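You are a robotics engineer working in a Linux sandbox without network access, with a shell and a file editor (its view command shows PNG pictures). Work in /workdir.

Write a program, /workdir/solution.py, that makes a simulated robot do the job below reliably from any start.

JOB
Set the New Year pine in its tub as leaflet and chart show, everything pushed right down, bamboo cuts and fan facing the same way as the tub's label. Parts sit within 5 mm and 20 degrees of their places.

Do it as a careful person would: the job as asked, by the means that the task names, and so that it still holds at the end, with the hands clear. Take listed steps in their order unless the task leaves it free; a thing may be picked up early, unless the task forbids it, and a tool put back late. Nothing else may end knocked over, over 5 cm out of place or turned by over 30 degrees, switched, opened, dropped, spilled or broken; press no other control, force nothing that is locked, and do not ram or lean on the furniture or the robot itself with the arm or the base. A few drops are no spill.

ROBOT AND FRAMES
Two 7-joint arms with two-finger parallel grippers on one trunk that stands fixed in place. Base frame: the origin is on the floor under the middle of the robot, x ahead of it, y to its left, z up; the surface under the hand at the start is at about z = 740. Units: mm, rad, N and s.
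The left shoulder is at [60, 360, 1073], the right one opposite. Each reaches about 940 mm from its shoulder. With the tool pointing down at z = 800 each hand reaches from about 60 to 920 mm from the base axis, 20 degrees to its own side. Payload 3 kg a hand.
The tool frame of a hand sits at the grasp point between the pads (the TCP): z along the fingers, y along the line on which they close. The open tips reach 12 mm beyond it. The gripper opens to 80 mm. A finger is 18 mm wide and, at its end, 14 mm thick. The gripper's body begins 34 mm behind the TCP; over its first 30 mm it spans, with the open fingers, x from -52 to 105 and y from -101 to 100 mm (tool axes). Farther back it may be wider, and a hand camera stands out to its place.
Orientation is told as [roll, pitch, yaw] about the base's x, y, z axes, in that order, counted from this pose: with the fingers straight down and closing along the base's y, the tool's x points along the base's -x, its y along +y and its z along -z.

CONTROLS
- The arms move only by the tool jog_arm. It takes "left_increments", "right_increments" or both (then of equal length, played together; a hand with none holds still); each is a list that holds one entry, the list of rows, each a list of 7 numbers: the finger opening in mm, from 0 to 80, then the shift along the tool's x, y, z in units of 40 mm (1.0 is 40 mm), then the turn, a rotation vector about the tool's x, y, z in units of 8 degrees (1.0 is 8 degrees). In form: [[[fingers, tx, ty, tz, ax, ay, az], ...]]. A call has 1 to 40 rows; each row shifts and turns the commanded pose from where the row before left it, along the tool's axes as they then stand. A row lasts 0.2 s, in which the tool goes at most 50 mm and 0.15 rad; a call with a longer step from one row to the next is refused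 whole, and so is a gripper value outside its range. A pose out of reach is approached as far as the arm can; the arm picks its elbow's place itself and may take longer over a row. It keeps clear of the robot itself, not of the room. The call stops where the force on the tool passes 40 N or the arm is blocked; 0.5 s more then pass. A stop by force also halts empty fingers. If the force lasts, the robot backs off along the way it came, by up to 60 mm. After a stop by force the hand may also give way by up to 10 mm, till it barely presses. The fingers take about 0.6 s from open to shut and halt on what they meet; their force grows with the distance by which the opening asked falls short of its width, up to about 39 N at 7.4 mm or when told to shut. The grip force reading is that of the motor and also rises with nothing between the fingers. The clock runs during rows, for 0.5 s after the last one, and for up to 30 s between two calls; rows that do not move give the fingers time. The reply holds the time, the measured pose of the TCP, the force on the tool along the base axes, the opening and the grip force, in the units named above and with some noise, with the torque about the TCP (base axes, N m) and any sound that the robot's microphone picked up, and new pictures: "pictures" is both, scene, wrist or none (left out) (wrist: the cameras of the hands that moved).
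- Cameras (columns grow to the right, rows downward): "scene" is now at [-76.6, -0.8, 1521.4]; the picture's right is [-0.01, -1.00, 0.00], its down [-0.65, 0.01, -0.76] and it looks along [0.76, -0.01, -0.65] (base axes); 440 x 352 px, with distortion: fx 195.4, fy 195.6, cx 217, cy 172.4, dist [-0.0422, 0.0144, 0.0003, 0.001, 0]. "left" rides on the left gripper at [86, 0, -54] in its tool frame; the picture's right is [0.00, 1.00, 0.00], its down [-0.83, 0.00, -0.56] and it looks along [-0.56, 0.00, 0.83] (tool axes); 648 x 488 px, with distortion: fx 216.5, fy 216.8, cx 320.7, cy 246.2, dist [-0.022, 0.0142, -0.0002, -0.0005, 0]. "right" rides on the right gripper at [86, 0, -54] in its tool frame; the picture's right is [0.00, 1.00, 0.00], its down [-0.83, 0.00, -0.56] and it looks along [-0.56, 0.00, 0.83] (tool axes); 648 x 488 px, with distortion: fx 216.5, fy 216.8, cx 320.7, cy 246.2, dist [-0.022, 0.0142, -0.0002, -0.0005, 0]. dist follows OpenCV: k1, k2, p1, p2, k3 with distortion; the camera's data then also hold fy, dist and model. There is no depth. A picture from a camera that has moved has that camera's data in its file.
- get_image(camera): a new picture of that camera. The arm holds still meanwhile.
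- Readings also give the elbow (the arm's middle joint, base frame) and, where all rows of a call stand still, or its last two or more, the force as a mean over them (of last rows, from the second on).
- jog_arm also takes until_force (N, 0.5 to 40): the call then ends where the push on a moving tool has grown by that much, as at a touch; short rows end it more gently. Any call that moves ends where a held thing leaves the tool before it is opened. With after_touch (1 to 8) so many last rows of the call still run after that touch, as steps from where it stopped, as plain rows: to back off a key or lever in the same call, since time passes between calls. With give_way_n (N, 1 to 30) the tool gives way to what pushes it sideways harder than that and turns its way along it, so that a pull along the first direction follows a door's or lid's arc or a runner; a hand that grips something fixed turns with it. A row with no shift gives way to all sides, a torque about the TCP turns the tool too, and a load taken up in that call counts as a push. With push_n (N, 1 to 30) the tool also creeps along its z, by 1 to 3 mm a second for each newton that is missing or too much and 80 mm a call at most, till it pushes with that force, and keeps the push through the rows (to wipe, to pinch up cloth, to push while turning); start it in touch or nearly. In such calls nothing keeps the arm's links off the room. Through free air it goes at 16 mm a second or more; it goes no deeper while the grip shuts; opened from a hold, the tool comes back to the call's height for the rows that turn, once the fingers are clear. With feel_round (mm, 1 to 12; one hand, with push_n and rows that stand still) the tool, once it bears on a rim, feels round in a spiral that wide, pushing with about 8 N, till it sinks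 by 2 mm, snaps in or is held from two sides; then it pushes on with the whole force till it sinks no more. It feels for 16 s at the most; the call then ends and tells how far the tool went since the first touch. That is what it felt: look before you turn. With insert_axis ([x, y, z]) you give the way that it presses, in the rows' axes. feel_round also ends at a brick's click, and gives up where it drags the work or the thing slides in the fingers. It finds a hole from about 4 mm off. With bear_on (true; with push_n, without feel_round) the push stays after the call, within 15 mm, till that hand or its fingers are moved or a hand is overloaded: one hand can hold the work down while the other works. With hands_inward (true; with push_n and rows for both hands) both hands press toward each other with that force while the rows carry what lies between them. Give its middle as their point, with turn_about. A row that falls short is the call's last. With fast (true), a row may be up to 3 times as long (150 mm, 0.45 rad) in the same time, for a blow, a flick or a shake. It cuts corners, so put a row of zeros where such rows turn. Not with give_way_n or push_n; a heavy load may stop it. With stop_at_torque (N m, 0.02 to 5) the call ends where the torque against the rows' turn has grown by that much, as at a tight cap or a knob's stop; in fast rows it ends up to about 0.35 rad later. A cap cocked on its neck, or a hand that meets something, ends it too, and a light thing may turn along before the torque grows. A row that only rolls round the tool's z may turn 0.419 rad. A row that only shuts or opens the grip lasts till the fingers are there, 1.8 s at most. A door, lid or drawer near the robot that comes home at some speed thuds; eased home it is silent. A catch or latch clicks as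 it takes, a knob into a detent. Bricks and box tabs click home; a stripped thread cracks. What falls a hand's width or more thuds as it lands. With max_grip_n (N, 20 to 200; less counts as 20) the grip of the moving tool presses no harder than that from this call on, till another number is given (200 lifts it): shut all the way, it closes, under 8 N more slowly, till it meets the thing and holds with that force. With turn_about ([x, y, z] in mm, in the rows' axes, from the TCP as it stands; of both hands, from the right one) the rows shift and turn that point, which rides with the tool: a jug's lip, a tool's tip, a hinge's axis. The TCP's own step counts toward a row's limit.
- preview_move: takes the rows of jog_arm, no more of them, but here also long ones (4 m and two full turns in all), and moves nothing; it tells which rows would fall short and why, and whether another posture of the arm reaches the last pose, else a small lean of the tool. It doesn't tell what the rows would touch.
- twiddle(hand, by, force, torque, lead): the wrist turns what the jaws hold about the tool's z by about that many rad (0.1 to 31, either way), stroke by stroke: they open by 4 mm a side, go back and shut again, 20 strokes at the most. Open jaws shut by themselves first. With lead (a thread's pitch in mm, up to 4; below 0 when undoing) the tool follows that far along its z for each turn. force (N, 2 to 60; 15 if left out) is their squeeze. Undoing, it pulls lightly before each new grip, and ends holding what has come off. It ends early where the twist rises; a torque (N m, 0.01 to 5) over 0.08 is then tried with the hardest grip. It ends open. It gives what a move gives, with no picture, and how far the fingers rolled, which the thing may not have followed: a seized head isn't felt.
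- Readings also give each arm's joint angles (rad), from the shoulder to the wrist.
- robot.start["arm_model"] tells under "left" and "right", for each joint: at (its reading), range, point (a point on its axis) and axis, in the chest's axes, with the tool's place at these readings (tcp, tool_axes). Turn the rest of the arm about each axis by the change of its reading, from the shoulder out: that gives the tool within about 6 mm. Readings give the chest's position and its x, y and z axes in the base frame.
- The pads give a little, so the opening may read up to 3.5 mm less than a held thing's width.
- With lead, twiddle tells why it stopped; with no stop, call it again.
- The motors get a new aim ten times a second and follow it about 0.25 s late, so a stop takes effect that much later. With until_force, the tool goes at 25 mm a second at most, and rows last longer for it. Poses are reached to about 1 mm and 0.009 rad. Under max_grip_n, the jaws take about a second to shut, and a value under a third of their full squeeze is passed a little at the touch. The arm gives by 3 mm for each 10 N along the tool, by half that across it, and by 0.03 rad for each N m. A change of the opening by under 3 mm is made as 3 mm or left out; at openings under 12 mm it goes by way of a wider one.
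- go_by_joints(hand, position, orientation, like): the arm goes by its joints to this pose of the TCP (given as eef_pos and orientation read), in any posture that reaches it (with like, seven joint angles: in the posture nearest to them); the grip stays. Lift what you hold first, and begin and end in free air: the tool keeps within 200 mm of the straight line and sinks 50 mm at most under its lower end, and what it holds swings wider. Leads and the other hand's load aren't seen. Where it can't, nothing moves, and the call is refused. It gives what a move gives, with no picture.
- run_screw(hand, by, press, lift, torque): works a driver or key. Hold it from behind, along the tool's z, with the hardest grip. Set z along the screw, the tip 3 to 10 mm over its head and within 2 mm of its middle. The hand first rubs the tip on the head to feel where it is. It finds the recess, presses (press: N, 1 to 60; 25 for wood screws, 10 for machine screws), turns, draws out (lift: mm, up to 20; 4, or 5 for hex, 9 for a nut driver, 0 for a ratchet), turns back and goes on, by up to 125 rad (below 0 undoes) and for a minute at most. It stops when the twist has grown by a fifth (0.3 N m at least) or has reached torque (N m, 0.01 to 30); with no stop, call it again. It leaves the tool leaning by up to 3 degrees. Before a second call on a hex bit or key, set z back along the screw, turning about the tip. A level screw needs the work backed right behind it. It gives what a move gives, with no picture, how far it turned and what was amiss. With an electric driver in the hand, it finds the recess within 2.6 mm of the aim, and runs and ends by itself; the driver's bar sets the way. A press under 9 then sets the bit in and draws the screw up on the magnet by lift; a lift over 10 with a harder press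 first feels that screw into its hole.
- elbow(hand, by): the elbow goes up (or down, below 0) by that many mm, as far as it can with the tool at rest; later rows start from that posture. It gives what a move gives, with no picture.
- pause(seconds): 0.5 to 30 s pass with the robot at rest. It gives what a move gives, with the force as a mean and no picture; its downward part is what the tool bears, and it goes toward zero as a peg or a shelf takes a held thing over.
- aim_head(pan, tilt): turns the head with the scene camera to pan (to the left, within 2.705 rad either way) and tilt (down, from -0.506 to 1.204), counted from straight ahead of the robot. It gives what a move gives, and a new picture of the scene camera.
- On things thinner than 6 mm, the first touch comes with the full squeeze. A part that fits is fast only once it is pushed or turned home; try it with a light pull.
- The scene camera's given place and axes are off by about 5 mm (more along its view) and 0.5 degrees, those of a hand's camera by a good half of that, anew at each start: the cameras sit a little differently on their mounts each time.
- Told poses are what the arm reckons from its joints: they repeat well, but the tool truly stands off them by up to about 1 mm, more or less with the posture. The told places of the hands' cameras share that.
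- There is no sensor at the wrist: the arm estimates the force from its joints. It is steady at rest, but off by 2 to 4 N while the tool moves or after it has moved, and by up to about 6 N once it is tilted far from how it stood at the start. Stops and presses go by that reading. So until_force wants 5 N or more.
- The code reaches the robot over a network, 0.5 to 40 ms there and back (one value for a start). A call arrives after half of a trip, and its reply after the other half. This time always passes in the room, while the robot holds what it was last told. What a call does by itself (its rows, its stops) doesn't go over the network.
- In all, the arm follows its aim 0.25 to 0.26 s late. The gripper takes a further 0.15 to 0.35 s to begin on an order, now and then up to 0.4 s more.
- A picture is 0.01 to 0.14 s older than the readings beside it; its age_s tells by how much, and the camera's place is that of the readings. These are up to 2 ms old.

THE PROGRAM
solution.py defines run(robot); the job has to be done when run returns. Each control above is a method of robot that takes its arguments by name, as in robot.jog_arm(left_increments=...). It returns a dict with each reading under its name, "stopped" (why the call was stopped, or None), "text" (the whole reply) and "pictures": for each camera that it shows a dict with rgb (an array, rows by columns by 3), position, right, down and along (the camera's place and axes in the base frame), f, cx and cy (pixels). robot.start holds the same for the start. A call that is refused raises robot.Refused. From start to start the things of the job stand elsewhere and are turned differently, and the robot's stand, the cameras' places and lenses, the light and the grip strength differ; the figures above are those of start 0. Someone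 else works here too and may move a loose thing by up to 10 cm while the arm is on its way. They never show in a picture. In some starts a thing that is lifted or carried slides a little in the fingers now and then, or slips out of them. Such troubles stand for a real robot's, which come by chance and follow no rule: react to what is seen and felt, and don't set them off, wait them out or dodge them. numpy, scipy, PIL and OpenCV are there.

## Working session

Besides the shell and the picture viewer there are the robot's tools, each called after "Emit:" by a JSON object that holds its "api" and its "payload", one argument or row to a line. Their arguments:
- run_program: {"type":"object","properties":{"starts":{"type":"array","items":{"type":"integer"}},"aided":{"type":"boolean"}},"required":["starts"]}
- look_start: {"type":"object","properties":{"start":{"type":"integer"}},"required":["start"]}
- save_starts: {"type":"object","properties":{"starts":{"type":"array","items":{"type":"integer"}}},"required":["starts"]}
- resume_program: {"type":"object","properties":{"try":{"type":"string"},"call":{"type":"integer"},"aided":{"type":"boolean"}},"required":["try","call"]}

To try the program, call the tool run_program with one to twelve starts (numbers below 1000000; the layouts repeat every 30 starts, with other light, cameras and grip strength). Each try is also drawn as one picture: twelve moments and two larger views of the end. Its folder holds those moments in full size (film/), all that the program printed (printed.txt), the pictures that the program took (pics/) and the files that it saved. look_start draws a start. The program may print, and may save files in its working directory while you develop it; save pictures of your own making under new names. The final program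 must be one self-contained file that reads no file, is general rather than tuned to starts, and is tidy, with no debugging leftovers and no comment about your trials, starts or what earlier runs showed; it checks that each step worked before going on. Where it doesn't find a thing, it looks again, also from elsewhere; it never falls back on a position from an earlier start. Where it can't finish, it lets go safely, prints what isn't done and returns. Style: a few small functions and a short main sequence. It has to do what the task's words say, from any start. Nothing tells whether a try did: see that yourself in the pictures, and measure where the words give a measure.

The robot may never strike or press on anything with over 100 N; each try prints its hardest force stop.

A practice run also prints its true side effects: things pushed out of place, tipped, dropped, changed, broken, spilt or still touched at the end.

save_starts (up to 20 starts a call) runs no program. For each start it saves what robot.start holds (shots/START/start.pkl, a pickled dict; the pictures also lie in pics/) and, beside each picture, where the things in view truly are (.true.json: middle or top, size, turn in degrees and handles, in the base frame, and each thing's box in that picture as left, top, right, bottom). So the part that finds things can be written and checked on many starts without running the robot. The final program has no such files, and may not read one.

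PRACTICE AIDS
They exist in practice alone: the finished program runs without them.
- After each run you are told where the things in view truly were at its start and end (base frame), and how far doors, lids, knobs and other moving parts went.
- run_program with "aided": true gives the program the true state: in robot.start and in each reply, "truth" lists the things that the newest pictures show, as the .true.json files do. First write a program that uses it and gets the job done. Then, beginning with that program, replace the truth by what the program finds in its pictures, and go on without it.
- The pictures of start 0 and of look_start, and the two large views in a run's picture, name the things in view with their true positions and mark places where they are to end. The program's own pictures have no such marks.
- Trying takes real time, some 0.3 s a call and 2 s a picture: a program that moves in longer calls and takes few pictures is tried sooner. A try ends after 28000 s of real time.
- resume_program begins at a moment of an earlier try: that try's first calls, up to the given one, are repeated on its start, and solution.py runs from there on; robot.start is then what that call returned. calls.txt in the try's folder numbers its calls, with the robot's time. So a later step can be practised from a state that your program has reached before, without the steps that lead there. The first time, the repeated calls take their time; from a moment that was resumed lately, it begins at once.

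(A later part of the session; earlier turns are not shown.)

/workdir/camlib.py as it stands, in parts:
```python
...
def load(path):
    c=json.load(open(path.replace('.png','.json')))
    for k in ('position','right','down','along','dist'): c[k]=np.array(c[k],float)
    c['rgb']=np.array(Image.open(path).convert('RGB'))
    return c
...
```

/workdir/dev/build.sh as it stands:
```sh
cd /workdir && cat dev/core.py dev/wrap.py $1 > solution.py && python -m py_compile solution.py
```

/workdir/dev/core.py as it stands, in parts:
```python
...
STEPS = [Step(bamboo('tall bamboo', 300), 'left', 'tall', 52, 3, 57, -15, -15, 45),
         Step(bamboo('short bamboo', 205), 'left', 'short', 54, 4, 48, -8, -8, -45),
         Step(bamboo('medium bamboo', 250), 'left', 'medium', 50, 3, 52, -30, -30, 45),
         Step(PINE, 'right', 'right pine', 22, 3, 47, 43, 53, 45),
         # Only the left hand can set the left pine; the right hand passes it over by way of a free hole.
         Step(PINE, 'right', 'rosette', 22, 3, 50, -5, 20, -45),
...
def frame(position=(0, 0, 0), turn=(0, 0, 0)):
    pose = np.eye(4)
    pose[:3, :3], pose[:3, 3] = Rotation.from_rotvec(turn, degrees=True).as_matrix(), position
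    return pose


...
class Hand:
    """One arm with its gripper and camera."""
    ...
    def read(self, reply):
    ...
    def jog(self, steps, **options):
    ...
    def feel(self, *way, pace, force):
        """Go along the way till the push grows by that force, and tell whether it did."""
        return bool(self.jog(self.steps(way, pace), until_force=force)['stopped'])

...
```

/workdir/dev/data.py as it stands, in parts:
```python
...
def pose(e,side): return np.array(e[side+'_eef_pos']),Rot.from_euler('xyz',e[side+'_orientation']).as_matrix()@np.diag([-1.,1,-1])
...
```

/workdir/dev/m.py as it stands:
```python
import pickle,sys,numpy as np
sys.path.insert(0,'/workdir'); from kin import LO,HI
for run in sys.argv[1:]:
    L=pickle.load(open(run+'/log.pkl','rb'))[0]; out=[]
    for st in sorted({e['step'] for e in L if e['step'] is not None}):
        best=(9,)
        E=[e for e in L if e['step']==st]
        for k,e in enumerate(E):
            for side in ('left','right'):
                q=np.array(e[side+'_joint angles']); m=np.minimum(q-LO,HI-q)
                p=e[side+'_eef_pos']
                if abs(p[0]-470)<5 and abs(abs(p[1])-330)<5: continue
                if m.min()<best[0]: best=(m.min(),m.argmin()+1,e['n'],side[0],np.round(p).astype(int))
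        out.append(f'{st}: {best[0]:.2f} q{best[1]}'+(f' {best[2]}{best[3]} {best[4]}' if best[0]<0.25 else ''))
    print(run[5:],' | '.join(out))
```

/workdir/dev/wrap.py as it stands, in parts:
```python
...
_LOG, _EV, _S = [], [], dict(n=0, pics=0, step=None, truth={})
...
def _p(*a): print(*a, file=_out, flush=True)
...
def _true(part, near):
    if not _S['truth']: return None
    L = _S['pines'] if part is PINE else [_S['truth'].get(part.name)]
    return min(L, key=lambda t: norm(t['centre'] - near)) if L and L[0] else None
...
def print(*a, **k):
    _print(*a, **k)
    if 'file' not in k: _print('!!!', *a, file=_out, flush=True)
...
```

```bash
cd /workdir && sed -i 's/^ELBOW_OUT = \[[^]]*\]/ELBOW_OUT = [-1.87, 1.42, 2.3, 2.6, -1.2, 1.26, 0.64]/' dev/core.py && cat > dev/x4.py <<'E'
_ins2 = Hand.insert
def _hard(self, seat, depth):
    r = _ins2(self, seat, depth)
    if r and _S['step'] in (0, 3, 6, 7):
        z = self.pose[2, 3]; self.feel(frame((0, 0, -25)) @ self.pose, pace=2, force=28)
        self.jog([np.zeros(6)] * 2, pictures='scene'); part = STEPS[_S['step']].part
        _p('    HARD', self.pose[2, 3] - z, _LOG[-1][self.side + '_wrist_force'], _true(part, self.pose[:3, 3])['foot_top_z'])
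    return r
Hand.insert = _hard
STEPS[:] = [STEPS[k] for k in (0, 1, 2, 3, 4, 5, 6, 7)]
E
sh dev/build.sh dev/x4.py
```

```text
(no output)
```

Emit:
{"api": "run_program", "payload": {
  "starts": [35],
  "aided": true
}}

```text
start 35: the program ran to its end; ended at 554 s after 253 calls; force stops 0; side effects: none; picture: runs/021_start35/film.png
truly, at the start (base frame, mm): straw tub middle [701.0, 27.0, 790.0], turned -56.0 degrees; tall bamboo middle [770.0, 360.0, 898.0], turned -90.0 degrees; medium bamboo middle [770.0, 200.0, 873.0], turned -90.0 degrees; short bamboo middle [770.0, 280.0, 850.0], turned -90.0 degrees; pine sprig middle [772.0, -199.0, 851.0], turned -90.0 degrees; pine sprig middle [770.0, -358.0, 851.0], turned -90.0 degrees; gold fan middle [629.0, 220.0, 815.0], turned -90.0 degrees; plum blossom sprig middle [770.0, -280.0, 839.0], turned -90.0 degrees; red berry sprig middle [630.0, -220.0, 829.0], turned -90.0 degrees; purple rosette middle [630.0, -320.0, 796.0], turned -90.0 degrees
truly, at the end (base frame, mm): straw tub middle [701.0, 27.0, 790.0], turned -56.0 degrees; tall bamboo middle [739.0, 53.0, 940.0], turned -59.0 degrees; medium bamboo middle [700.0, 49.0, 915.0], turned -56.0 degrees; short bamboo middle [720.0, 19.0, 892.0], turned -56.0 degrees; pine sprig middle [750.0, -8.0, 893.0], turned -49.0 degrees; pine sprig middle [685.0, 87.0, 892.0], turned -64.0 degrees; gold fan middle [688.0, 19.0, 857.0], turned -56.0 degrees; plum blossom sprig middle [770.0, -280.0, 839.0], turned -90.0 degrees; red berry sprig middle [630.0, -220.0, 829.0], turned -90.0 degrees; purple rosette middle [654.0, -5.0, 838.0], turned -63.0 degrees
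The New Year pine is set up.
```

```bash
cd /workdir && grep -E "HARD|END|!!!|STOP|SHORT|REFUSED|SOUND" runs/021_start35/dev.txt | cut -c1-150; python dev/m.py runs/021_*
```

```text
    HARD -13.299999999999955 [-1.1, 0.2, 20.3] [790.0, 1090.0]
    47 SHORT left [  0.56   0.74 -11.99] [ 702.14   39.36 1073.39] [0.176, 0.401, 0.417, 1.695, -0.834, 0.86, 1.365]
    END [-0.14  0.28  0.  ] tilt 0 yaw -3.0 [790.0, 1090.0] tub [701.0, 27.0] 34.0
    END [-1.29  0.63 -0.5 ] tilt 0 yaw 0.0 [790.0, 995.0] tub [701.0, 27.0] 34.0
    END [-0.6  -0.05  0.  ] tilt 0 yaw 0.0 [790.0, 1040.0] tub [701.0, 27.0] 34.0
    HARD -9.899999999999977 [-0.9, -2.1, 28.9] [789.0, 995.0]
    133 SHORT right [ -1.3    0.45 -15.  ] [ 747.53  -54.25 1004.74] [0.702, 0.689, -0.557, 1.489, 1.25, 1.143, -1.845]
    END [-0.57  2.73  0.5 ] tilt 2 yaw 7.0 [789.0, 996.0] tub [701.0, 27.0] 34.0
    END [-0.57  2.31  0.5 ] tilt 1 yaw 24.0 [789.0, 996.0] tub [701.0, 27.0] 34.0
    END [ 0.41 -0.1  -0.5 ] tilt 0 yaw -8.0 [790.0, 995.0] tub [701.0, 27.0] 34.0
    HARD -8.200000000000045 [2.4, 0.1, 6.4] [790.0, 924.0]
    END [0.26 0.95 0.  ] tilt 2 yaw 0.0 [790.0, 924.0] tub [701.0, 27.0] 34.0
    HARD -10.800000000000068 [-0.3, 0.7, 28.9] [789.0, 887.0]
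    249 SHORT right [ -1.21  -0.73 -15.35] [631.64 -24.67 917.19] [0.536, 0.45, 0.059, 2.101, 0.648, 0.082, -0.78]
    END [-0.57 -0.69 -0.5 ] tilt 0 yaw -7.0 [790.0, 887.0] tub [701.0, 27.0] 34.0
!!! The New Year pine is set up.
021_start35 0: 0.53 q4 | 1: 0.21 q7 73l [717  16 940] | 2: 0.52 q4 | 3: 0.45 q4 | 4: 0.44 q4 | 5: 0.37 q1 | 6: 0.01 q7 217l [682  15 855] | 7: 0.14 q7 235r [ 543 -150  858]
```

```bash
cd /workdir && for r in runs/017_* runs/019_* runs/020_* runs/021_*; do echo $r; awk '/=====/{p=($3=="gold")} p&&/touch|free|HARD|pick|measure/' $r/dev.txt | tail -n 5| cut -c1-120; done; python - <<'E'
import pickle
L=pickle.load(open('runs/021_start35/log.pkl','rb'))[0]
for e in L:
    if 213<=e['n']<=219: print(e['n'],e['left_eef_pos'],e['left_wrist_force'],e['left_finger_gap'],e['left_grasp_force'],e['left_joint angles'],e['stopped'])
E
```

```text
runs/017_start5
    40 measure foot off [ 0.49  0.03 -0.13] lean [-0.17  0.43] gap 11.4 
    45 free [-0.71 -0.77 71.43] [ 0.14 -0.05] [2.8, -0.7, 0.2]
    46 free [-0.06  0.09 56.44] [ 0.02 -0.13] [2.1, -0.7, 0.4]
    47 free [ 0.54 -0.33 37.39] [-0.38  0.15] [2.0, -3.4, -0.1]
    48 touch [ 0.48 -0.78  2.99] [-0.38  0.15] [2.7, -0.7, 2.8]
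runs/017_start7
    40 measure foot off [ 1.96 -0.17 -0.51] lean [-0.74  0.21] gap 11.2 
    45 free [ 0.7   0.05 70.61] [-0.26 -0.16] [1.6, -1.4, 1.2]
    46 free [-0.01  0.17 56.95] [ 0.25 -0.08] [1.6, -3.0, 0.9]
    47 free [ 0.73 -0.24 35.48] [-0.03 -0.07] [2.9, -2.5, 2.2]
    48 touch [ 0.73 -0.24 -0.12] [-0.03 -0.07] [0.1, -1.4, 3.0]
runs/019_start19
    205 measure foot off [ 1.25 -0.24  0.1 ] lean [-0.9 -0.1] gap 11.2 
    208 free [ 0.34 -0.08 69.85] [-0.08 -0.1 ] [-1.1, 1.9, 0.2]
    209 free [-0.43  0.27 57.46] [-0.14 -0.1 ] [-0.1, 1.1, 0.9]
    210 free [ 0.75  0.17 35.91] [0.26 0.1 ] [0.0, 0.6, 0.7]
    211 touch [ 0.43 -0.78 -0.07] [0.09 0.1 ] [0.2, 1.0, -0.4]
runs/019_start2
    205 measure foot off [-0.    0.38 -3.99] lean [-0.95  0.  ] gap 11.1 
    208 free [ 0.65  1.08 69.31] [-0.24 -0.08] [-0.8, -0.4, 0.5]
    209 free [-0.32 -0.96 58.17] [0.16 0.21] [-1.1, -1.7, 0.8]
    210 free [-0.01  0.23 35.68] [0.05 0.  ] [-2.9, -0.1, -0.3]
    211 touch [-0.05  0.1   0.21] [-0.24 -0.08] [0.1, -0.6, 1.0]
runs/019_start5
    205 measure foot off [ 1.64  0.07 -2.1 ] lean [-1.07 -0.22] gap 11.4 
    208 free [ 0.53  0.08 70.59] [-0.19 -0.02] [1.9, -0.6, 0.8]
    209 free [ 0.22 -0.09 56.99] [-0.19 -0.1 ] [1.6, -1.6, 1.8]
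    210 free [-0.55  0.38 35.41] [0.56 0.06] [3.8, -3.2, 2.0]
    211 touch [ 0.17 -0.7   0.11] [0.56 0.07] [2.9, 1.1, 0.8]
runs/019_start9
    211 measure foot off [ 0.22 -0.36 -0.96] lean [-0.96  0.12] gap 11.2 
    214 free [-0.21 -0.1  69.5 ] [-0.07  0.03] [-0.1, 0.4, 1.4]
    215 free [-0.35  0.12 57.29] [0.04 0.03] [0.3, 0.1, 3.0]
    216 free [ 0.3  -0.34 35.68] [0.21 0.03] [-2.7, -2.3, 2.8]
    217 touch [ 0.48  0.12 -0.12] [ 0.16 -0.01] [-1.5, 0.4, 2.9]
runs/020_start31
    278 measure foot off [ 1.04 -0.01  0.4 ] lean [-1.   -0.19] gap 11.1 
    290 free [ 0.58 -0.47 70.36] [-0.    0.19] [-2.1, 2.6, 1.6]
    291 free [-0.22 -0.24 57.46] [-0.    0.19] [0.6, 0.7, 2.3]
    292 free [ 0.97  0.57 35.86] [ 0.   -0.35] [-1.1, 1.4, 0.8]
    293 touch [ 0.68  0.05 -0.34] [-0.   -0.27] [0.3, -0.5, 2.6]
runs/020_start48
    306 free [ 0.78 -0.13 70.22] [0.11 0.  ] [-0.5, -0.9, -0.8]
    307 free [-1.23 -0.3  57.32] [0.11 0.09] [0.8, -0.7, 0.0]
    308 free [ 1.39  0.56 35.27] [-0.41  0.  ] [0.6, -2.8, 0.4]
    309 touch [1.2  0.56 6.47] [-0.41 -0.08] [0.1, -2.0, -1.1]
    310 touch [ 1.85 -0.1   5.97] [-0.41  0.  ] [0.1, -2.0, -0.5]
runs/021_start35
    212 free [ 0.4   0.85 69.31] [-0.28 -0.27] [-1.7, 1.0, 1.2]
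    213 free [ 0.47 -0.51 57.17] [0.01 0.18] [-0.4, 0.4, 2.4]
    214 free [ 0.48  0.11 36.03] [ 0.41 -0.11] [-0.3, 0.3, 2.5]
    215 touch [ 0.4  -0.19 -0.07] [ 0.41 -0.11] [-0.3, 1.0, 4.5]
    HARD -8.200000000000045 [2.4, 0.1, 6.4] [790.0, 924.0]
213 [682.1, 14.5, 920.4] [-0.4, 0.4, 2.4] 11.6 21.8 [0.483, 0.611, 0.175, 1.691, -1.147, 0.913, 1.983] None
214 [682.4, 15.0, 899.3] [-0.3, 0.3, 2.5] 11.6 21.1 [0.489, 0.648, 0.166, 1.682, -1.159, 0.897, 2.002] None
215 [682.5, 14.7, 863.2] [-0.3, 1.0, 4.5] 11.6 22.6 [0.504, 0.714, 0.143, 1.663, -1.192, 0.869, 2.053] stopped in row 12 (left hand): the force on the tool changed by as much as was asked; the commanded pose now lies on the row's line, as far along as the tool got
216 [683.0, 14.1, 855.2] [0.5, 0.7, 6.7] 11.6 21.9 [0.565, 0.728, 0.068, 1.656, -1.164, 0.84, 2.058] stopped in row 13 (left hand): the force on the tool changed by as much as was asked; the commanded pose now lies on the row's line, as far along as the tool got
217 [682.4, 15.0, 855.0] [2.4, 0.1, 6.4] 11.6 21.7 [0.565, 0.724, 0.066, 1.662, -1.168, 0.838, 2.063] None
218 [682.3, 15.0, 855.0] [0.1, 1.6, 6.8] 28.1 0.1 [0.562, 0.724, 0.07, 1.66, -1.159, 0.838, 2.053] None
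219 [647.2, -8.1, 897.2] [-1.7, 1.2, 2.8] 28.5 0.1 [0.602, 0.611, 0.103, 1.737, -1.114, 0.904, 2.046] None
```

```bash
cd /workdir && sh dev/build.sh && cp dev/core.py dev/core_v4c.py && cat > dev/sum.py <<'E'
import sys,re,numpy as np
for run in sys.argv[1:]:
    T=open(run+'/dev.txt').read().split('\n'); E=[];R=[];S=[];tc=[];F=[]
    for l in T:
        if l.startswith('====='): tc.append(0)
        m=re.match(r'\s+END \[(.*?)\] tilt (\d+) yaw (\S+) \[(\S+),',l)
        if m: E.append(f"{np.linalg.norm([float(x) for x in m[1].split()]):.1f}"+(f"/y{float(m[3]):.0f}" if len(E) in (0,1,2,6) and abs(float(m[3]))>4 else '')+('' if 788<float(m[4])<791 else '/z'+m[4]))
        if ' resemblance ' in l: R.append(float(l.split()[2]))
        if ' touch ' in l and tc: tc[-1]+=1
        m=re.search(r'fit_shaft.*\[([\d. ]+)\] *$',l)
        if m: F.append(min(float(x) for x in m[1].split()))
        if re.search('STOP|REFUSED|REFIND|SOUND|!!!',l) and 'set up' not in l: S.append(l.strip()[:100])
        m=re.search(r'SHORT \w+ \[(.*?)\]',l)
        if m and np.linalg.norm([float(x) for x in m[1].split()])>6: S.append(l.strip()[:130])
    print(run[5:],*E,'| res',min(R),'fit',min(F),'touch',''.join(map(str,tc)))
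    for s in S: print('     ',s)
E
python dev/sum.py runs/019_*
```

```text
019_start19 0.4 0.9 0.6 2.9 1.0 3.7 1.2 0.9 2.6 2.5 | res 0.36 fit 0.75 touch 1111111111
019_start2 1.7 1.1 0.4 1.3 1.4 1.5 1.4 1.1 1.0 2.4 | res 0.42 fit 0.77 touch 1111111111
019_start5 1.2 1.5 0.4 0.7 2.4 2.6 1.0 0.8 1.0 1.9 | res 0.4 fit 0.77 touch 1111111111
019_start9 0.2 0.8 1.1 3.1 0.7 2.9 1.1 0.7 1.4 1.1 | res 0.44 fit 0.62 touch 3111111111
```

Emit:
{"api": "run_program", "payload": {
  "starts": [34,36,38,40,41,43,45,47],
  "aided": true
}}

```text
start 34: the program ran to its end; ended at 665 s after 301 calls; force stops 0; side effects: none; picture: runs/022_start34/film.png
truly, at the start (base frame, mm): straw tub middle [757.0, 31.0, 790.0], turned -80.0 degrees; tall bamboo middle [770.0, 360.0, 898.0], turned -90.0 degrees; medium bamboo middle [770.0, 200.0, 873.0], turned -90.0 degrees; short bamboo middle [770.0, 280.0, 850.0], turned -90.0 degrees; pine sprig middle [772.0, -199.0, 851.0], turned -90.0 degrees; pine sprig middle [770.0, -358.0, 851.0], turned -90.0 degrees; gold fan middle [629.0, 220.0, 815.0], turned -90.0 degrees; plum blossom sprig middle [770.0, -280.0, 839.0], turned -90.0 degrees; red berry sprig middle [630.0, -220.0, 829.0], turned -90.0 degrees; purple rosette middle [630.0, -320.0, 796.0], turned -90.0 degrees
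truly, at the end (base frame, mm): straw tub middle [757.0, 31.0, 790.0], turned -80.0 degrees; tall bamboo middle [802.0, 40.0, 940.0], turned -81.0 degrees; medium bamboo middle [765.0, 52.0, 915.0], turned -81.0 degrees; short bamboo middle [771.0, 16.0, 892.0], turned -78.0 degrees; pine sprig middle [787.0, -23.0, 892.0], turned -70.0 degrees; pine sprig middle [766.0, 94.0, 892.0], turned -86.0 degrees; gold fan middle [742.0, 29.0, 857.0], turned -80.0 degrees; plum blossom sprig middle [719.0, 77.0, 882.0], turned -73.0 degrees; red berry sprig middle [738.0, -24.0, 871.0], turned -72.0 degrees; purple rosette middle [701.0, 22.0, 838.0], turned -89.0 degrees
The New Year pine is set up.

start 36: the program ran to its end; ended at 648 s after 301 calls; force stops 0; side effects: none; picture: runs/022_start36/film.png
truly, at the start (base frame, mm): straw tub middle [724.0, -18.0, 790.0], turned -59.0 degrees; tall bamboo middle [770.0, 360.0, 898.0], turned -90.0 degrees; medium bamboo middle [770.0, 200.0, 873.0], turned -90.0 degrees; short bamboo middle [770.0, 280.0, 850.0], turned -90.0 degrees; pine sprig middle [772.0, -199.0, 851.0], turned -90.0 degrees; pine sprig middle [770.0, -358.0, 851.0], turned -90.0 degrees; gold fan middle [629.0, 220.0, 815.0], turned -90.0 degrees; plum blossom sprig middle [770.0, -280.0, 839.0], turned -90.0 degrees; red berry sprig middle [630.0, -220.0, 829.0], turned -90.0 degrees; purple rosette middle [630.0, -320.0, 796.0], turned -90.0 degrees
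truly, at the end (base frame, mm): straw tub middle [724.0, -18.0, 790.0], turned -59.0 degrees; tall bamboo middle [763.0, 6.0, 940.0], turned -63.0 degrees; medium bamboo middle [725.0, 5.0, 915.0], turned -58.0 degrees; short bamboo middle [743.0, -27.0, 892.0], turned -61.0 degrees; pine sprig middle [771.0, -58.0, 892.0], turned -50.0 degrees; pine sprig middle [715.0, 42.0, 892.0], turned -70.0 degrees; gold fan middle [709.0, -25.0, 857.0], turned -60.0 degrees; plum blossom sprig middle [673.0, 12.0, 881.0], turned -53.0 degrees; red berry sprig middle [726.0, -76.0, 871.0], turned -51.0 degrees; purple rosette middle [676.0, -47.0, 838.0], turned -69.0 degrees
The New Year pine is set up.

start 38: the program ran to its end; ended at 675 s after 301 calls; force stops 0; side effects: none; picture: runs/022_start38/film.png
truly, at the start (base frame, mm): straw tub middle [736.0, -18.0, 790.0], turned -123.0 degrees; tall bamboo middle [770.0, 360.0, 898.0], turned -90.0 degrees; medium bamboo middle [770.0, 200.0, 873.0], turned -90.0 degrees; short bamboo middle [770.0, 280.0, 850.0], turned -90.0 degrees; pine sprig middle [772.0, -198.0, 851.0], turned -90.0 degrees; pine sprig middle [770.0, -358.0, 851.0], turned -90.0 degrees; gold fan middle [629.0, 220.0, 815.0], turned -90.0 degrees; plum blossom sprig middle [770.0, -280.0, 839.0], turned -90.0 degrees; red berry sprig middle [630.0, -220.0, 829.0], turned -90.0 degrees; purple rosette middle [630.0, -320.0, 796.0], turned -90.0 degrees
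truly, at the end (base frame, mm): straw tub middle [736.0, -18.0, 790.0], turned -123.0 degrees; tall bamboo middle [774.0, -43.0, 940.0], turned -126.0 degrees; medium bamboo middle [756.0, -9.0, 915.0], turned -124.0 degrees; short bamboo middle [735.0, -40.0, 892.0], turned -123.0 degrees; pine sprig middle [721.0, -79.0, 892.0], turned -113.0 degrees; pine sprig middle [784.0, 20.0, 892.0], turned -119.0 degrees; gold fan middle [721.0, -10.0, 857.0], turned -123.0 degrees; plum blossom sprig middle [739.0, 40.0, 881.0], turned -115.0 degrees; red berry sprig middle [684.0, -48.0, 871.0], turned -114.0 degrees; purple rosette middle [689.0, 12.0, 838.0], turned -132.0 degrees
The New Year pine is set up.

start 40: the program ran to its end; ended at 679 s after 301 calls; force stops 0; side effects: none; picture: runs/022_start40/film.png
truly, at the start (base frame, mm): straw tub middle [770.0, -3.0, 790.0], turned -120.0 degrees; tall bamboo middle [770.0, 360.0, 898.0], turned -90.0 degrees; medium bamboo middle [770.0, 200.0, 873.0], turned -90.0 degrees; short bamboo middle [770.0, 280.0, 850.0], turned -90.0 degrees; pine sprig middle [772.0, -198.0, 851.0], turned -90.0 degrees; pine sprig middle [770.0, -358.0, 851.0], turned -90.0 degrees; gold fan middle [629.0, 220.0, 815.0], turned -90.0 degrees; plum blossom sprig middle [770.0, -280.0, 839.0], turned -90.0 degrees; red berry sprig middle [630.0, -220.0, 829.0], turned -90.0 degrees; purple rosette middle [630.0, -320.0, 796.0], turned -90.0 degrees
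truly, at the end (base frame, mm): straw tub middle [770.0, -3.0, 790.0], turned -120.0 degrees; tall bamboo middle [810.0, -25.0, 940.0], turned -121.0 degrees; medium bamboo middle [790.0, 7.0, 915.0], turned -122.0 degrees; short bamboo middle [771.0, -24.0, 892.0], turned -121.0 degrees; pine sprig middle [757.0, -65.0, 892.0], turned -110.0 degrees; pine sprig middle [817.0, 39.0, 892.0], turned -126.0 degrees; gold fan middle [757.0, 5.0, 857.0], turned -120.0 degrees; plum blossom sprig middle [770.0, 54.0, 882.0], turned -112.0 degrees; red berry sprig middle [719.0, -35.0, 871.0], turned -111.0 degrees; purple rosette middle [721.0, 25.0, 838.0], turned -129.0 degrees
The New Year pine is set up.

start 41: the program ran to its end; ended at 654 s after 301 calls; force stops 0; side effects: none; picture: runs/022_start41/film.png
truly, at the start (base frame, mm): straw tub middle [735.0, -50.0, 790.0], turned -75.0 degrees; tall bamboo middle [770.0, 360.0, 898.0], turned -90.0 degrees; medium bamboo middle [770.0, 200.0, 873.0], turned -90.0 degrees; short bamboo middle [770.0, 280.0, 850.0], turned -90.0 degrees; pine sprig middle [772.0, -199.0, 851.0], turned -90.0 degrees; pine sprig middle [770.0, -358.0, 851.0], turned -90.0 degrees; gold fan middle [629.0, 220.0, 815.0], turned -90.0 degrees; plum blossom sprig middle [770.0, -280.0, 839.0], turned -90.0 degrees; red berry sprig middle [630.0, -220.0, 829.0], turned -90.0 degrees; purple rosette middle [630.0, -320.0, 796.0], turned -90.0 degrees
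truly, at the end (base frame, mm): straw tub middle [735.0, -50.0, 790.0], turned -75.0 degrees; tall bamboo middle [779.0, -37.0, 940.0], turned -76.0 degrees; medium bamboo middle [740.0, -29.0, 915.0], turned -75.0 degrees; short bamboo middle [751.0, -64.0, 892.0], turned -76.0 degrees; pine sprig middle [770.0, -101.0, 892.0], turned -65.0 degrees; pine sprig middle [739.0, 12.0, 892.0], turned -81.0 degrees; gold fan middle [719.0, -54.0, 857.0], turned -75.0 degrees; plum blossom sprig middle [695.0, -8.0, 881.0], turned -68.0 degrees; red berry sprig middle [722.0, -107.0, 871.0], turned -66.0 degrees; purple rosette middle [680.0, -65.0, 838.0], turned -84.0 degrees
The New Year pine is set up.

start 43: the program ran to its end; ended at 142 s after 85 calls; force stops 0; side effects: kd tall on the floor; picture: runs/022_start43/film.png
truly, at the start (base frame, mm): straw tub middle [717.0, -18.0, 790.0], turned -101.0 degrees; tall bamboo middle [770.0, 360.0, 898.0], turned -90.0 degrees; medium bamboo middle [770.0, 200.0, 873.0], turned -90.0 degrees; short bamboo middle [770.0, 280.0, 850.0], turned -90.0 degrees; pine sprig middle [772.0, -199.0, 851.0], turned -90.0 degrees; pine sprig middle [770.0, -358.0, 851.0], turned -90.0 degrees; gold fan middle [629.0, 220.0, 815.0], turned -90.0 degrees; plum blossom sprig middle [770.0, -280.0, 839.0], turned -90.0 degrees; red berry sprig middle [630.0, -220.0, 829.0], turned -90.0 degrees; purple rosette middle [630.0, -320.0, 796.0], turned -90.0 degrees
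truly, at the end (base frame, mm): straw tub middle [717.0, -18.0, 790.0], turned -101.0 degrees; tall bamboo middle [514.0, -296.0, 15.0], turned 148.0 degrees; medium bamboo middle [770.0, 200.0, 873.0], turned -90.0 degrees; short bamboo middle [770.0, 280.0, 850.0], turned -90.0 degrees; pine sprig middle [772.0, -199.0, 851.0], turned -90.0 degrees; pine sprig middle [770.0, -358.0, 851.0], turned -90.0 degrees; gold fan middle [629.0, 220.0, 815.0], turned -90.0 degrees; plum blossom sprig middle [770.0, -280.0, 839.0], turned -90.0 degrees; red berry sprig middle [630.0, -220.0, 829.0], turned -90.0 degrees; purple rosette middle [630.0, -320.0, 796.0], turned -90.0 degrees
The tall bamboo needs another try: it slipped out of the fingers.
The tall bamboo needs another try: it was not found.
The tall bamboo needs another try: it was not found.
The tall bamboo needs another try: it was not found.
The tall bamboo needs another try: it was not found.
Stopped: no try with the tall bamboo worked. Not planted: tall bamboo, short bamboo, medium bamboo, pine sprig, gold fan, purple rosette, red berry sprig, plum blossom sprig.

start 45: the program ran to its end; ended at 651 s after 301 calls; force stops 0; side effects: none; picture: runs/022_start45/film.png
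truly, at the start (base frame, mm): straw tub middle [695.0, -20.0, 790.0], turned -76.0 degrees; tall bamboo middle [770.0, 360.0, 898.0], turned -90.0 degrees; medium bamboo middle [770.0, 200.0, 873.0], turned -90.0 degrees; short bamboo middle [770.0, 280.0, 850.0], turned -90.0 degrees; pine sprig middle [772.0, -199.0, 851.0], turned -90.0 degrees; pine sprig middle [770.0, -358.0, 851.0], turned -90.0 degrees; gold fan middle [629.0, 220.0, 815.0], turned -90.0 degrees; plum blossom sprig middle [770.0, -280.0, 839.0], turned -90.0 degrees; red berry sprig middle [630.0, -220.0, 829.0], turned -90.0 degrees; purple rosette middle [630.0, -320.0, 796.0], turned -90.0 degrees
truly, at the end (base frame, mm): straw tub middle [695.0, -20.0, 790.0], turned -76.0 degrees; tall bamboo middle [740.0, -8.0, 940.0], turned -76.0 degrees; medium bamboo middle [702.0, 1.0, 915.0], turned -76.0 degrees; short bamboo middle [712.0, -34.0, 892.0], turned -74.0 degrees; pine sprig middle [730.0, -73.0, 892.0], turned -66.0 degrees; pine sprig middle [697.0, 42.0, 893.0], turned -82.0 degrees; gold fan middle [681.0, -23.0, 857.0], turned -76.0 degrees; plum blossom sprig middle [658.0, 22.0, 882.0], turned -68.0 degrees; red berry sprig middle [681.0, -77.0, 871.0], turned -67.0 degrees; purple rosette middle [640.0, -33.0, 838.0], turned -85.0 degrees
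The New Year pine is set up.

start 47: the program ran to its end; ended at 663 s after 303 calls; force stops 0; side effects: none; picture: runs/022_start47/film.png
truly, at the start (base frame, mm): straw tub middle [766.0, -25.0, 790.0], turned -63.0 degrees; tall bamboo middle [770.0, 360.0, 898.0], turned -90.0 degrees; medium bamboo middle [770.0, 200.0, 873.0], turned -90.0 degrees; short bamboo middle [770.0, 280.0, 850.0], turned -90.0 degrees; pine sprig middle [772.0, -199.0, 851.0], turned -90.0 degrees; pine sprig middle [770.0, -358.0, 851.0], turned -90.0 degrees; gold fan middle [629.0, 220.0, 815.0], turned -90.0 degrees; plum blossom sprig middle [770.0, -280.0, 839.0], turned -90.0 degrees; red berry sprig middle [630.0, -220.0, 829.0], turned -90.0 degrees; purple rosette middle [630.0, -320.0, 796.0], turned -90.0 degrees
truly, at the end (base frame, mm): straw tub middle [766.0, -25.0, 790.0], turned -63.0 degrees; tall bamboo middle [807.0, -4.0, 940.0], turned -64.0 degrees; medium bamboo middle [768.0, -2.0, 915.0], turned -63.0 degrees; short bamboo middle [785.0, -35.0, 892.0], turned -62.0 degrees; pine sprig middle [812.0, -67.0, 892.0], turned -53.0 degrees; pine sprig middle [758.0, 37.0, 892.0], turned -72.0 degrees; gold fan middle [753.0, -31.0, 857.0], turned -62.0 degrees; plum blossom sprig middle [717.0, 8.0, 881.0], turned -58.0 degrees; red berry sprig middle [764.0, -83.0, 872.0], turned -54.0 degrees; purple rosette middle [716.0, -51.0, 838.0], turned -73.0 degrees
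The New Year pine is set up.
```

```bash
cd /workdir && python dev/sum.py runs/022_*
```

```text
022_start34 1.1 1.6 0.9 0.8 1.0 1.6 1.1 1.2 1.3 1.5 | res 0.34 fit 0.69 touch 1111111111
022_start36 0.5 1.2 1.0 0.8 3.0 4.4 1.3 0.5 1.4 0.6 | res 0.47 fit 0.76 touch 1111111111
022_start38 0.6 1.1 0.1 2.4 1.2 1.2 1.7 0.7 1.7 2.1 | res 0.46 fit 0.71 touch 1111111111
022_start40 1.0 1.1 0.4 0.5 1.2 1.0 0.9 0.7 1.3 2.7 | res 0.44 fit 0.78 touch 1111111111
022_start41 1.2 1.0 1.8 1.0 1.2 0.5 0.6 1.2 0.9 1.2 | res 0.41 fit 0.73 touch 1111111111
022_start43 | res 0.21 fit 0.75 touch 0
      34 STOP stopped in row 14 (left hand): the held thing left the tool; the commanded pose is now the [
      34 SOUND heard: thud
      !!! The tall bamboo needs another try: it slipped out of the fingers.
      35 SOUND heard: thud
      !!! The tall bamboo needs another try: it was not found.
      !!! The tall bamboo needs another try: it was not found.
      !!! The tall bamboo needs another try: it was not found.
      !!! The tall bamboo needs another try: it was not found.
      !!! Stopped: no try with the tall bamboo worked. Not planted: tall bamboo, short bamboo, medium bamb
022_start45 0.9 1.5 0.2 1.5 0.8 3.2 1.8 1.0 0.8 3.3 | res 0.45 fit 0.68 touch 1111111111
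022_start47 0.1 1.2 1.1 2.1 0.7 1.1 1.8 0.8 1.2 0.9 | res 0.34 fit 0.76 touch 1111112121
```

```bash
cd /workdir && sed -n 1,30p runs/022_start43/dev.txt | cut -c1-200; sed -n 26,40p runs/022_start43/calls.txt | cut -c1-200; python - <<'E'
import pickle
L=pickle.load(open('runs/022_start43/log.pkl','rb'))[0]
for e in L:
    if 28<=e['n']<=40: print(e['n'],e['clock'],e['left_eef_pos'],e['left_orientation'],e['left_wrist_force'],e['left_finger_gap'],e['left_grasp_force'],e['stopped'],[(t['centre'],t['tilt'],t['yaw']) for t in e['truth'] if t['name']=='tall bamboo'])
E
```

```text
    8 spot_tub [5.  0.  0.  0.5] 
    15 spot_tub [ 3. -2.  0. -4.] 
    15 fit_tub [ 0.61 -1.09  0.4   0.14] [1. 1. 1. 1.] [ 0.29 -1.43 -1.03] 
    22 spot_tub [ 3.   0.   0.  -2.5] 
    22 fit_tub [0.38 0.34 0.15 0.18] [0.99 1.   1.   1.  ] [ 0.95 -2.85 -1.69] 
===== 0 tall bamboo left 54.8
    25 resemblance 0.83 
    25 spot_part [772.  360.  748.4] 
    29 fit_shaft foot [772.28 358.8  748.4 ] lean [-0.66  0.02] yaw 0.0 | mid-true [ 0.55 -1.14  0.39] tilt 0 yaw 0.0 [0.75 0.83] 
    29 faced 0.0 
    33 pick foot off [0.12 0.05 0.76] lean [-0.07 -0.1 ] gap 29.2 
    34 STOP stopped in row 14 (left hand): the held thing left the tool; the commanded pose is now the [1.6, -0.2, -0.1]
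    34 SOUND heard: thud
!!! The tall bamboo needs another try: it slipped out of the fingers.
    35 SOUND heard: thud
    44 resemblance 0.22 
    44 spot_part None 
!!! The tall bamboo needs another try: it was not found.
    55 resemblance 0.21 
    55 spot_part None 
!!! The tall bamboo needs another try: it was not found.
    66 resemblance 0.21 
    66 spot_part None 
!!! The tall bamboo needs another try: it was not found.
    77 resemblance 0.21 
    77 spot_part None 
!!! The tall bamboo needs another try: it was not found.
!!! Stopped: no try with the tall bamboo worked. Not planted: tall bamboo, short bamboo, medium bamboo, pine sprig, gold fan, purple rosette, red berry sprig, plum blossom sprig.
26 62.2 s jog_arm
27 64.1 s jog_arm
28 66.0 s jog_arm
29 68.2 s jog_arm
30 69.7 s jog_arm
31 71.8 s jog_arm
32 72.9 s jog_arm
33 74.0 s jog_arm
34 77.3 s jog_arm
35 78.7 s jog_arm
36 80.0 s jog_arm
37 80.9 s jog_arm
38 82.4 s jog_arm
39 83.8 s go_by_joints
40 84.5 s jog_arm
28 66.0 [688.0, 325.8, 1085.3] [0.002, -0.576, -0.258] [0.8, 0.6, -0.6] 79.9 0.1 None [([770.0, 360.0, 898.0], 0, -90.0)]
29 68.2 [715.4, 432.1, 1085.7] [0.0, -0.572, -0.262] [0.4, 0.1, -1.9] 79.9 0.0 None [([770.0, 360.0, 898.0], 0, -90.0)]
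30 69.7 [723.3, 371.2, 1042.6] [0.003, -0.59, -0.262] [1.1, 1.8, -1.0] 54.0 0.0 None [([770.0, 360.0, 898.0], 0, -90.0)]
31 71.8 [766.8, 360.0, 995.7] [0.001, -0.586, -0.262] [0.3, 0.1, -0.7] 54.0 0.1 None [([770.0, 360.0, 898.0], 0, -90.0)]
32 72.9 [766.8, 360.0, 995.6] [0.001, -0.586, -0.262] [0.4, 0.2, -0.8] 29.2 36.4 None [([770.0, 360.0, 898.0], 0, -90.0)]
33 74.0 [766.2, 360.0, 1037.5] [0.001, -0.586, -0.26] [1.5, -0.5, -2.6] 29.2 36.9 None [([770.0, 360.0, 940.0], 0, -90.0)]
34 77.3 [554.0, 150.2, 1122.3] [-0.002, -0.523, -0.002] [1.6, -0.2, -0.1] 0.0 28.7 stopped in row 14 (left hand): the held thing left the tool; the commanded pose is now the measured one [([498.0, 63.0, 871.0], 35, -68.0)]
35 78.7 [554.3, 150.5, 1122.5] [-0.004, -0.523, 0.0] [0.6, -2.0, 0.3] 54.0 0.0 None [([501.0, -288.0, 15.0], 90, -32.0)]
36 80.0 [523.8, 150.4, 1173.9] [-0.004, -0.523, -0.002] [2.8, 0.3, -1.3] 54.0 0.1 None [([514.0, -296.0, 15.0], 90, 148.0)]
37 80.9 [455.0, 152.0, 1203.7] [-0.003, -0.525, 0.0] [1.5, 0.9, -0.4] 54.0 0.1 None [([514.0, -296.0, 15.0], 90, 148.0)]
38 82.4 [469.0, 329.3, 1204.3] [-0.005, -0.524, -0.003] [2.7, -1.5, -0.2] 54.0 0.0 None [([514.0, -296.0, 15.0], 90, 148.0)]
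39 83.8 [470.1, 330.3, 1169.7] [0.006, -0.613, -0.267] [2.3, -0.3, 0.4] 54.0 0.2 None [([514.0, -296.0, 15.0], 90, 148.0)]
40 84.5 [470.1, 330.1, 1169.7] [0.005, -0.612, -0.265] [2.3, -0.5, 0.6] 54.0 0.1 None [([514.0, -296.0, 15.0], 90, 148.0)]
```

View /workdir/runs/022_start43/film.png

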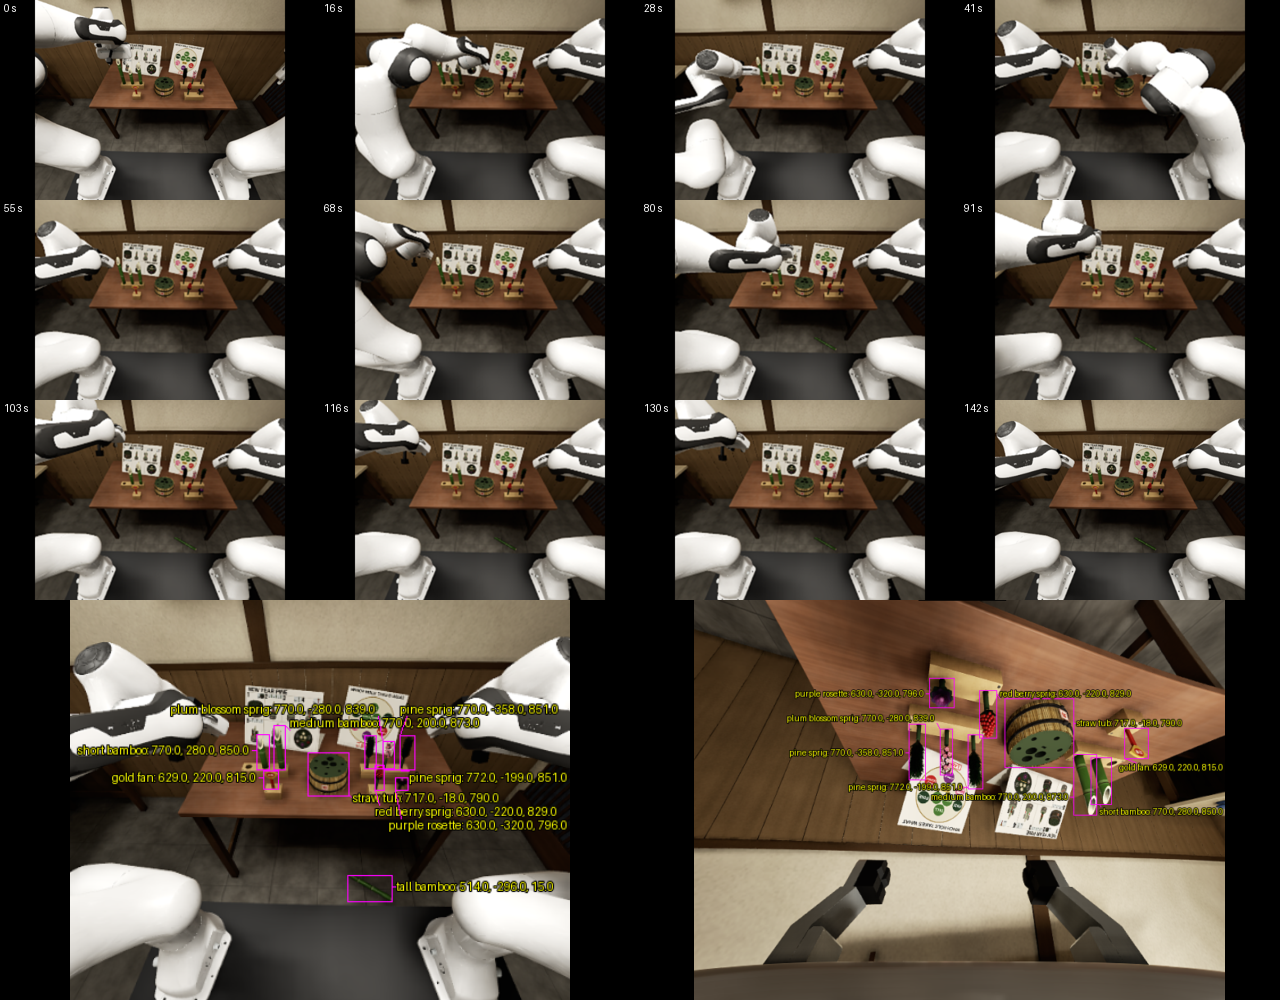

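```bash
cd /workdir; python - <<'E'
import pickle,glob,numpy as np
tot=0
for run in sorted(glob.glob('runs/0[12]*_*')):
    try: L=pickle.load(open(run+'/log.pkl','rb'))
    except Exception: 
        import subprocess; print(run[5:],'nolog',subprocess.run(f'grep -h "left the" {run}/dev.txt {run}/printed.txt',shell=True,capture_output=True,text=True).stdout[:150]); continue
    L=L[0] if isinstance(L,tuple) else L
    ev=[]
    for k,e in enumerate(L):
        if 'left the tool' in (e.get('stopped') or ''):
            side='left' if 'left hand' in e['stopped'] else 'right'
            ev.append((e.get('step',e.get('tag')),e['stopped'][11:17],np.round(np.array(e[side+'_eef_pos'])-L[k-1][side+'_eef_pos']).tolist()))
    print(run[5:],round(L[-1].get('clock',0)),ev)
E
```

```text
010_start1 349 []
010_start2 269 [('out', 'row 3 ', [-2.0, 0.0, 43.0])]
010_start3 150 []
010_start4 362 []
011_start10 400 []
011_start11 370 []
011_start12 404 [('out', 'row 3 ', [0.0, 0.0, 42.0])]
011_start13 282 [('out', 'row 4 ', [-0.0, 1.0, 52.0])]
011_start14 372 []
011_start5 379 []
011_start6 390 [('out', 'row 3 ', [1.0, 1.0, 44.0])]
011_start7 379 []
011_start8 384 []
011_start9 374 []
012_start13 nolog 
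012_start14 nolog 
012_start8 nolog 
013_start1 626 [(8, 'row 3 ', [-0.0, 1.0, 42.0])]
014_start10 542 []
014_start2 529 []
014_start9 223 []
015_start10 546 []
015_start2 543 []
015_start9 nolog 
016_start5 177 []
016_start8 180 []
017_start5 296 [(2, 'row 3 ', [-0.0, -0.0, 41.0])]
017_start7 251 []
018_start7 171 []
019_start19 660 []
019_start2 665 []
019_start5 660 []
019_start9 670 []
020_start31 901 []
020_start48 1134 [(2, 'row 3 ', [0.0, 2.0, 43.0])]
021_start35 554 []
022_start34 664 []
022_start36 648 []
022_start38 674 []
022_start40 679 []
022_start41 654 []
022_start43 142 [(0, 'row 14', [-212.0, -210.0, 85.0])]
022_start45 652 []
022_start47 663 []
```

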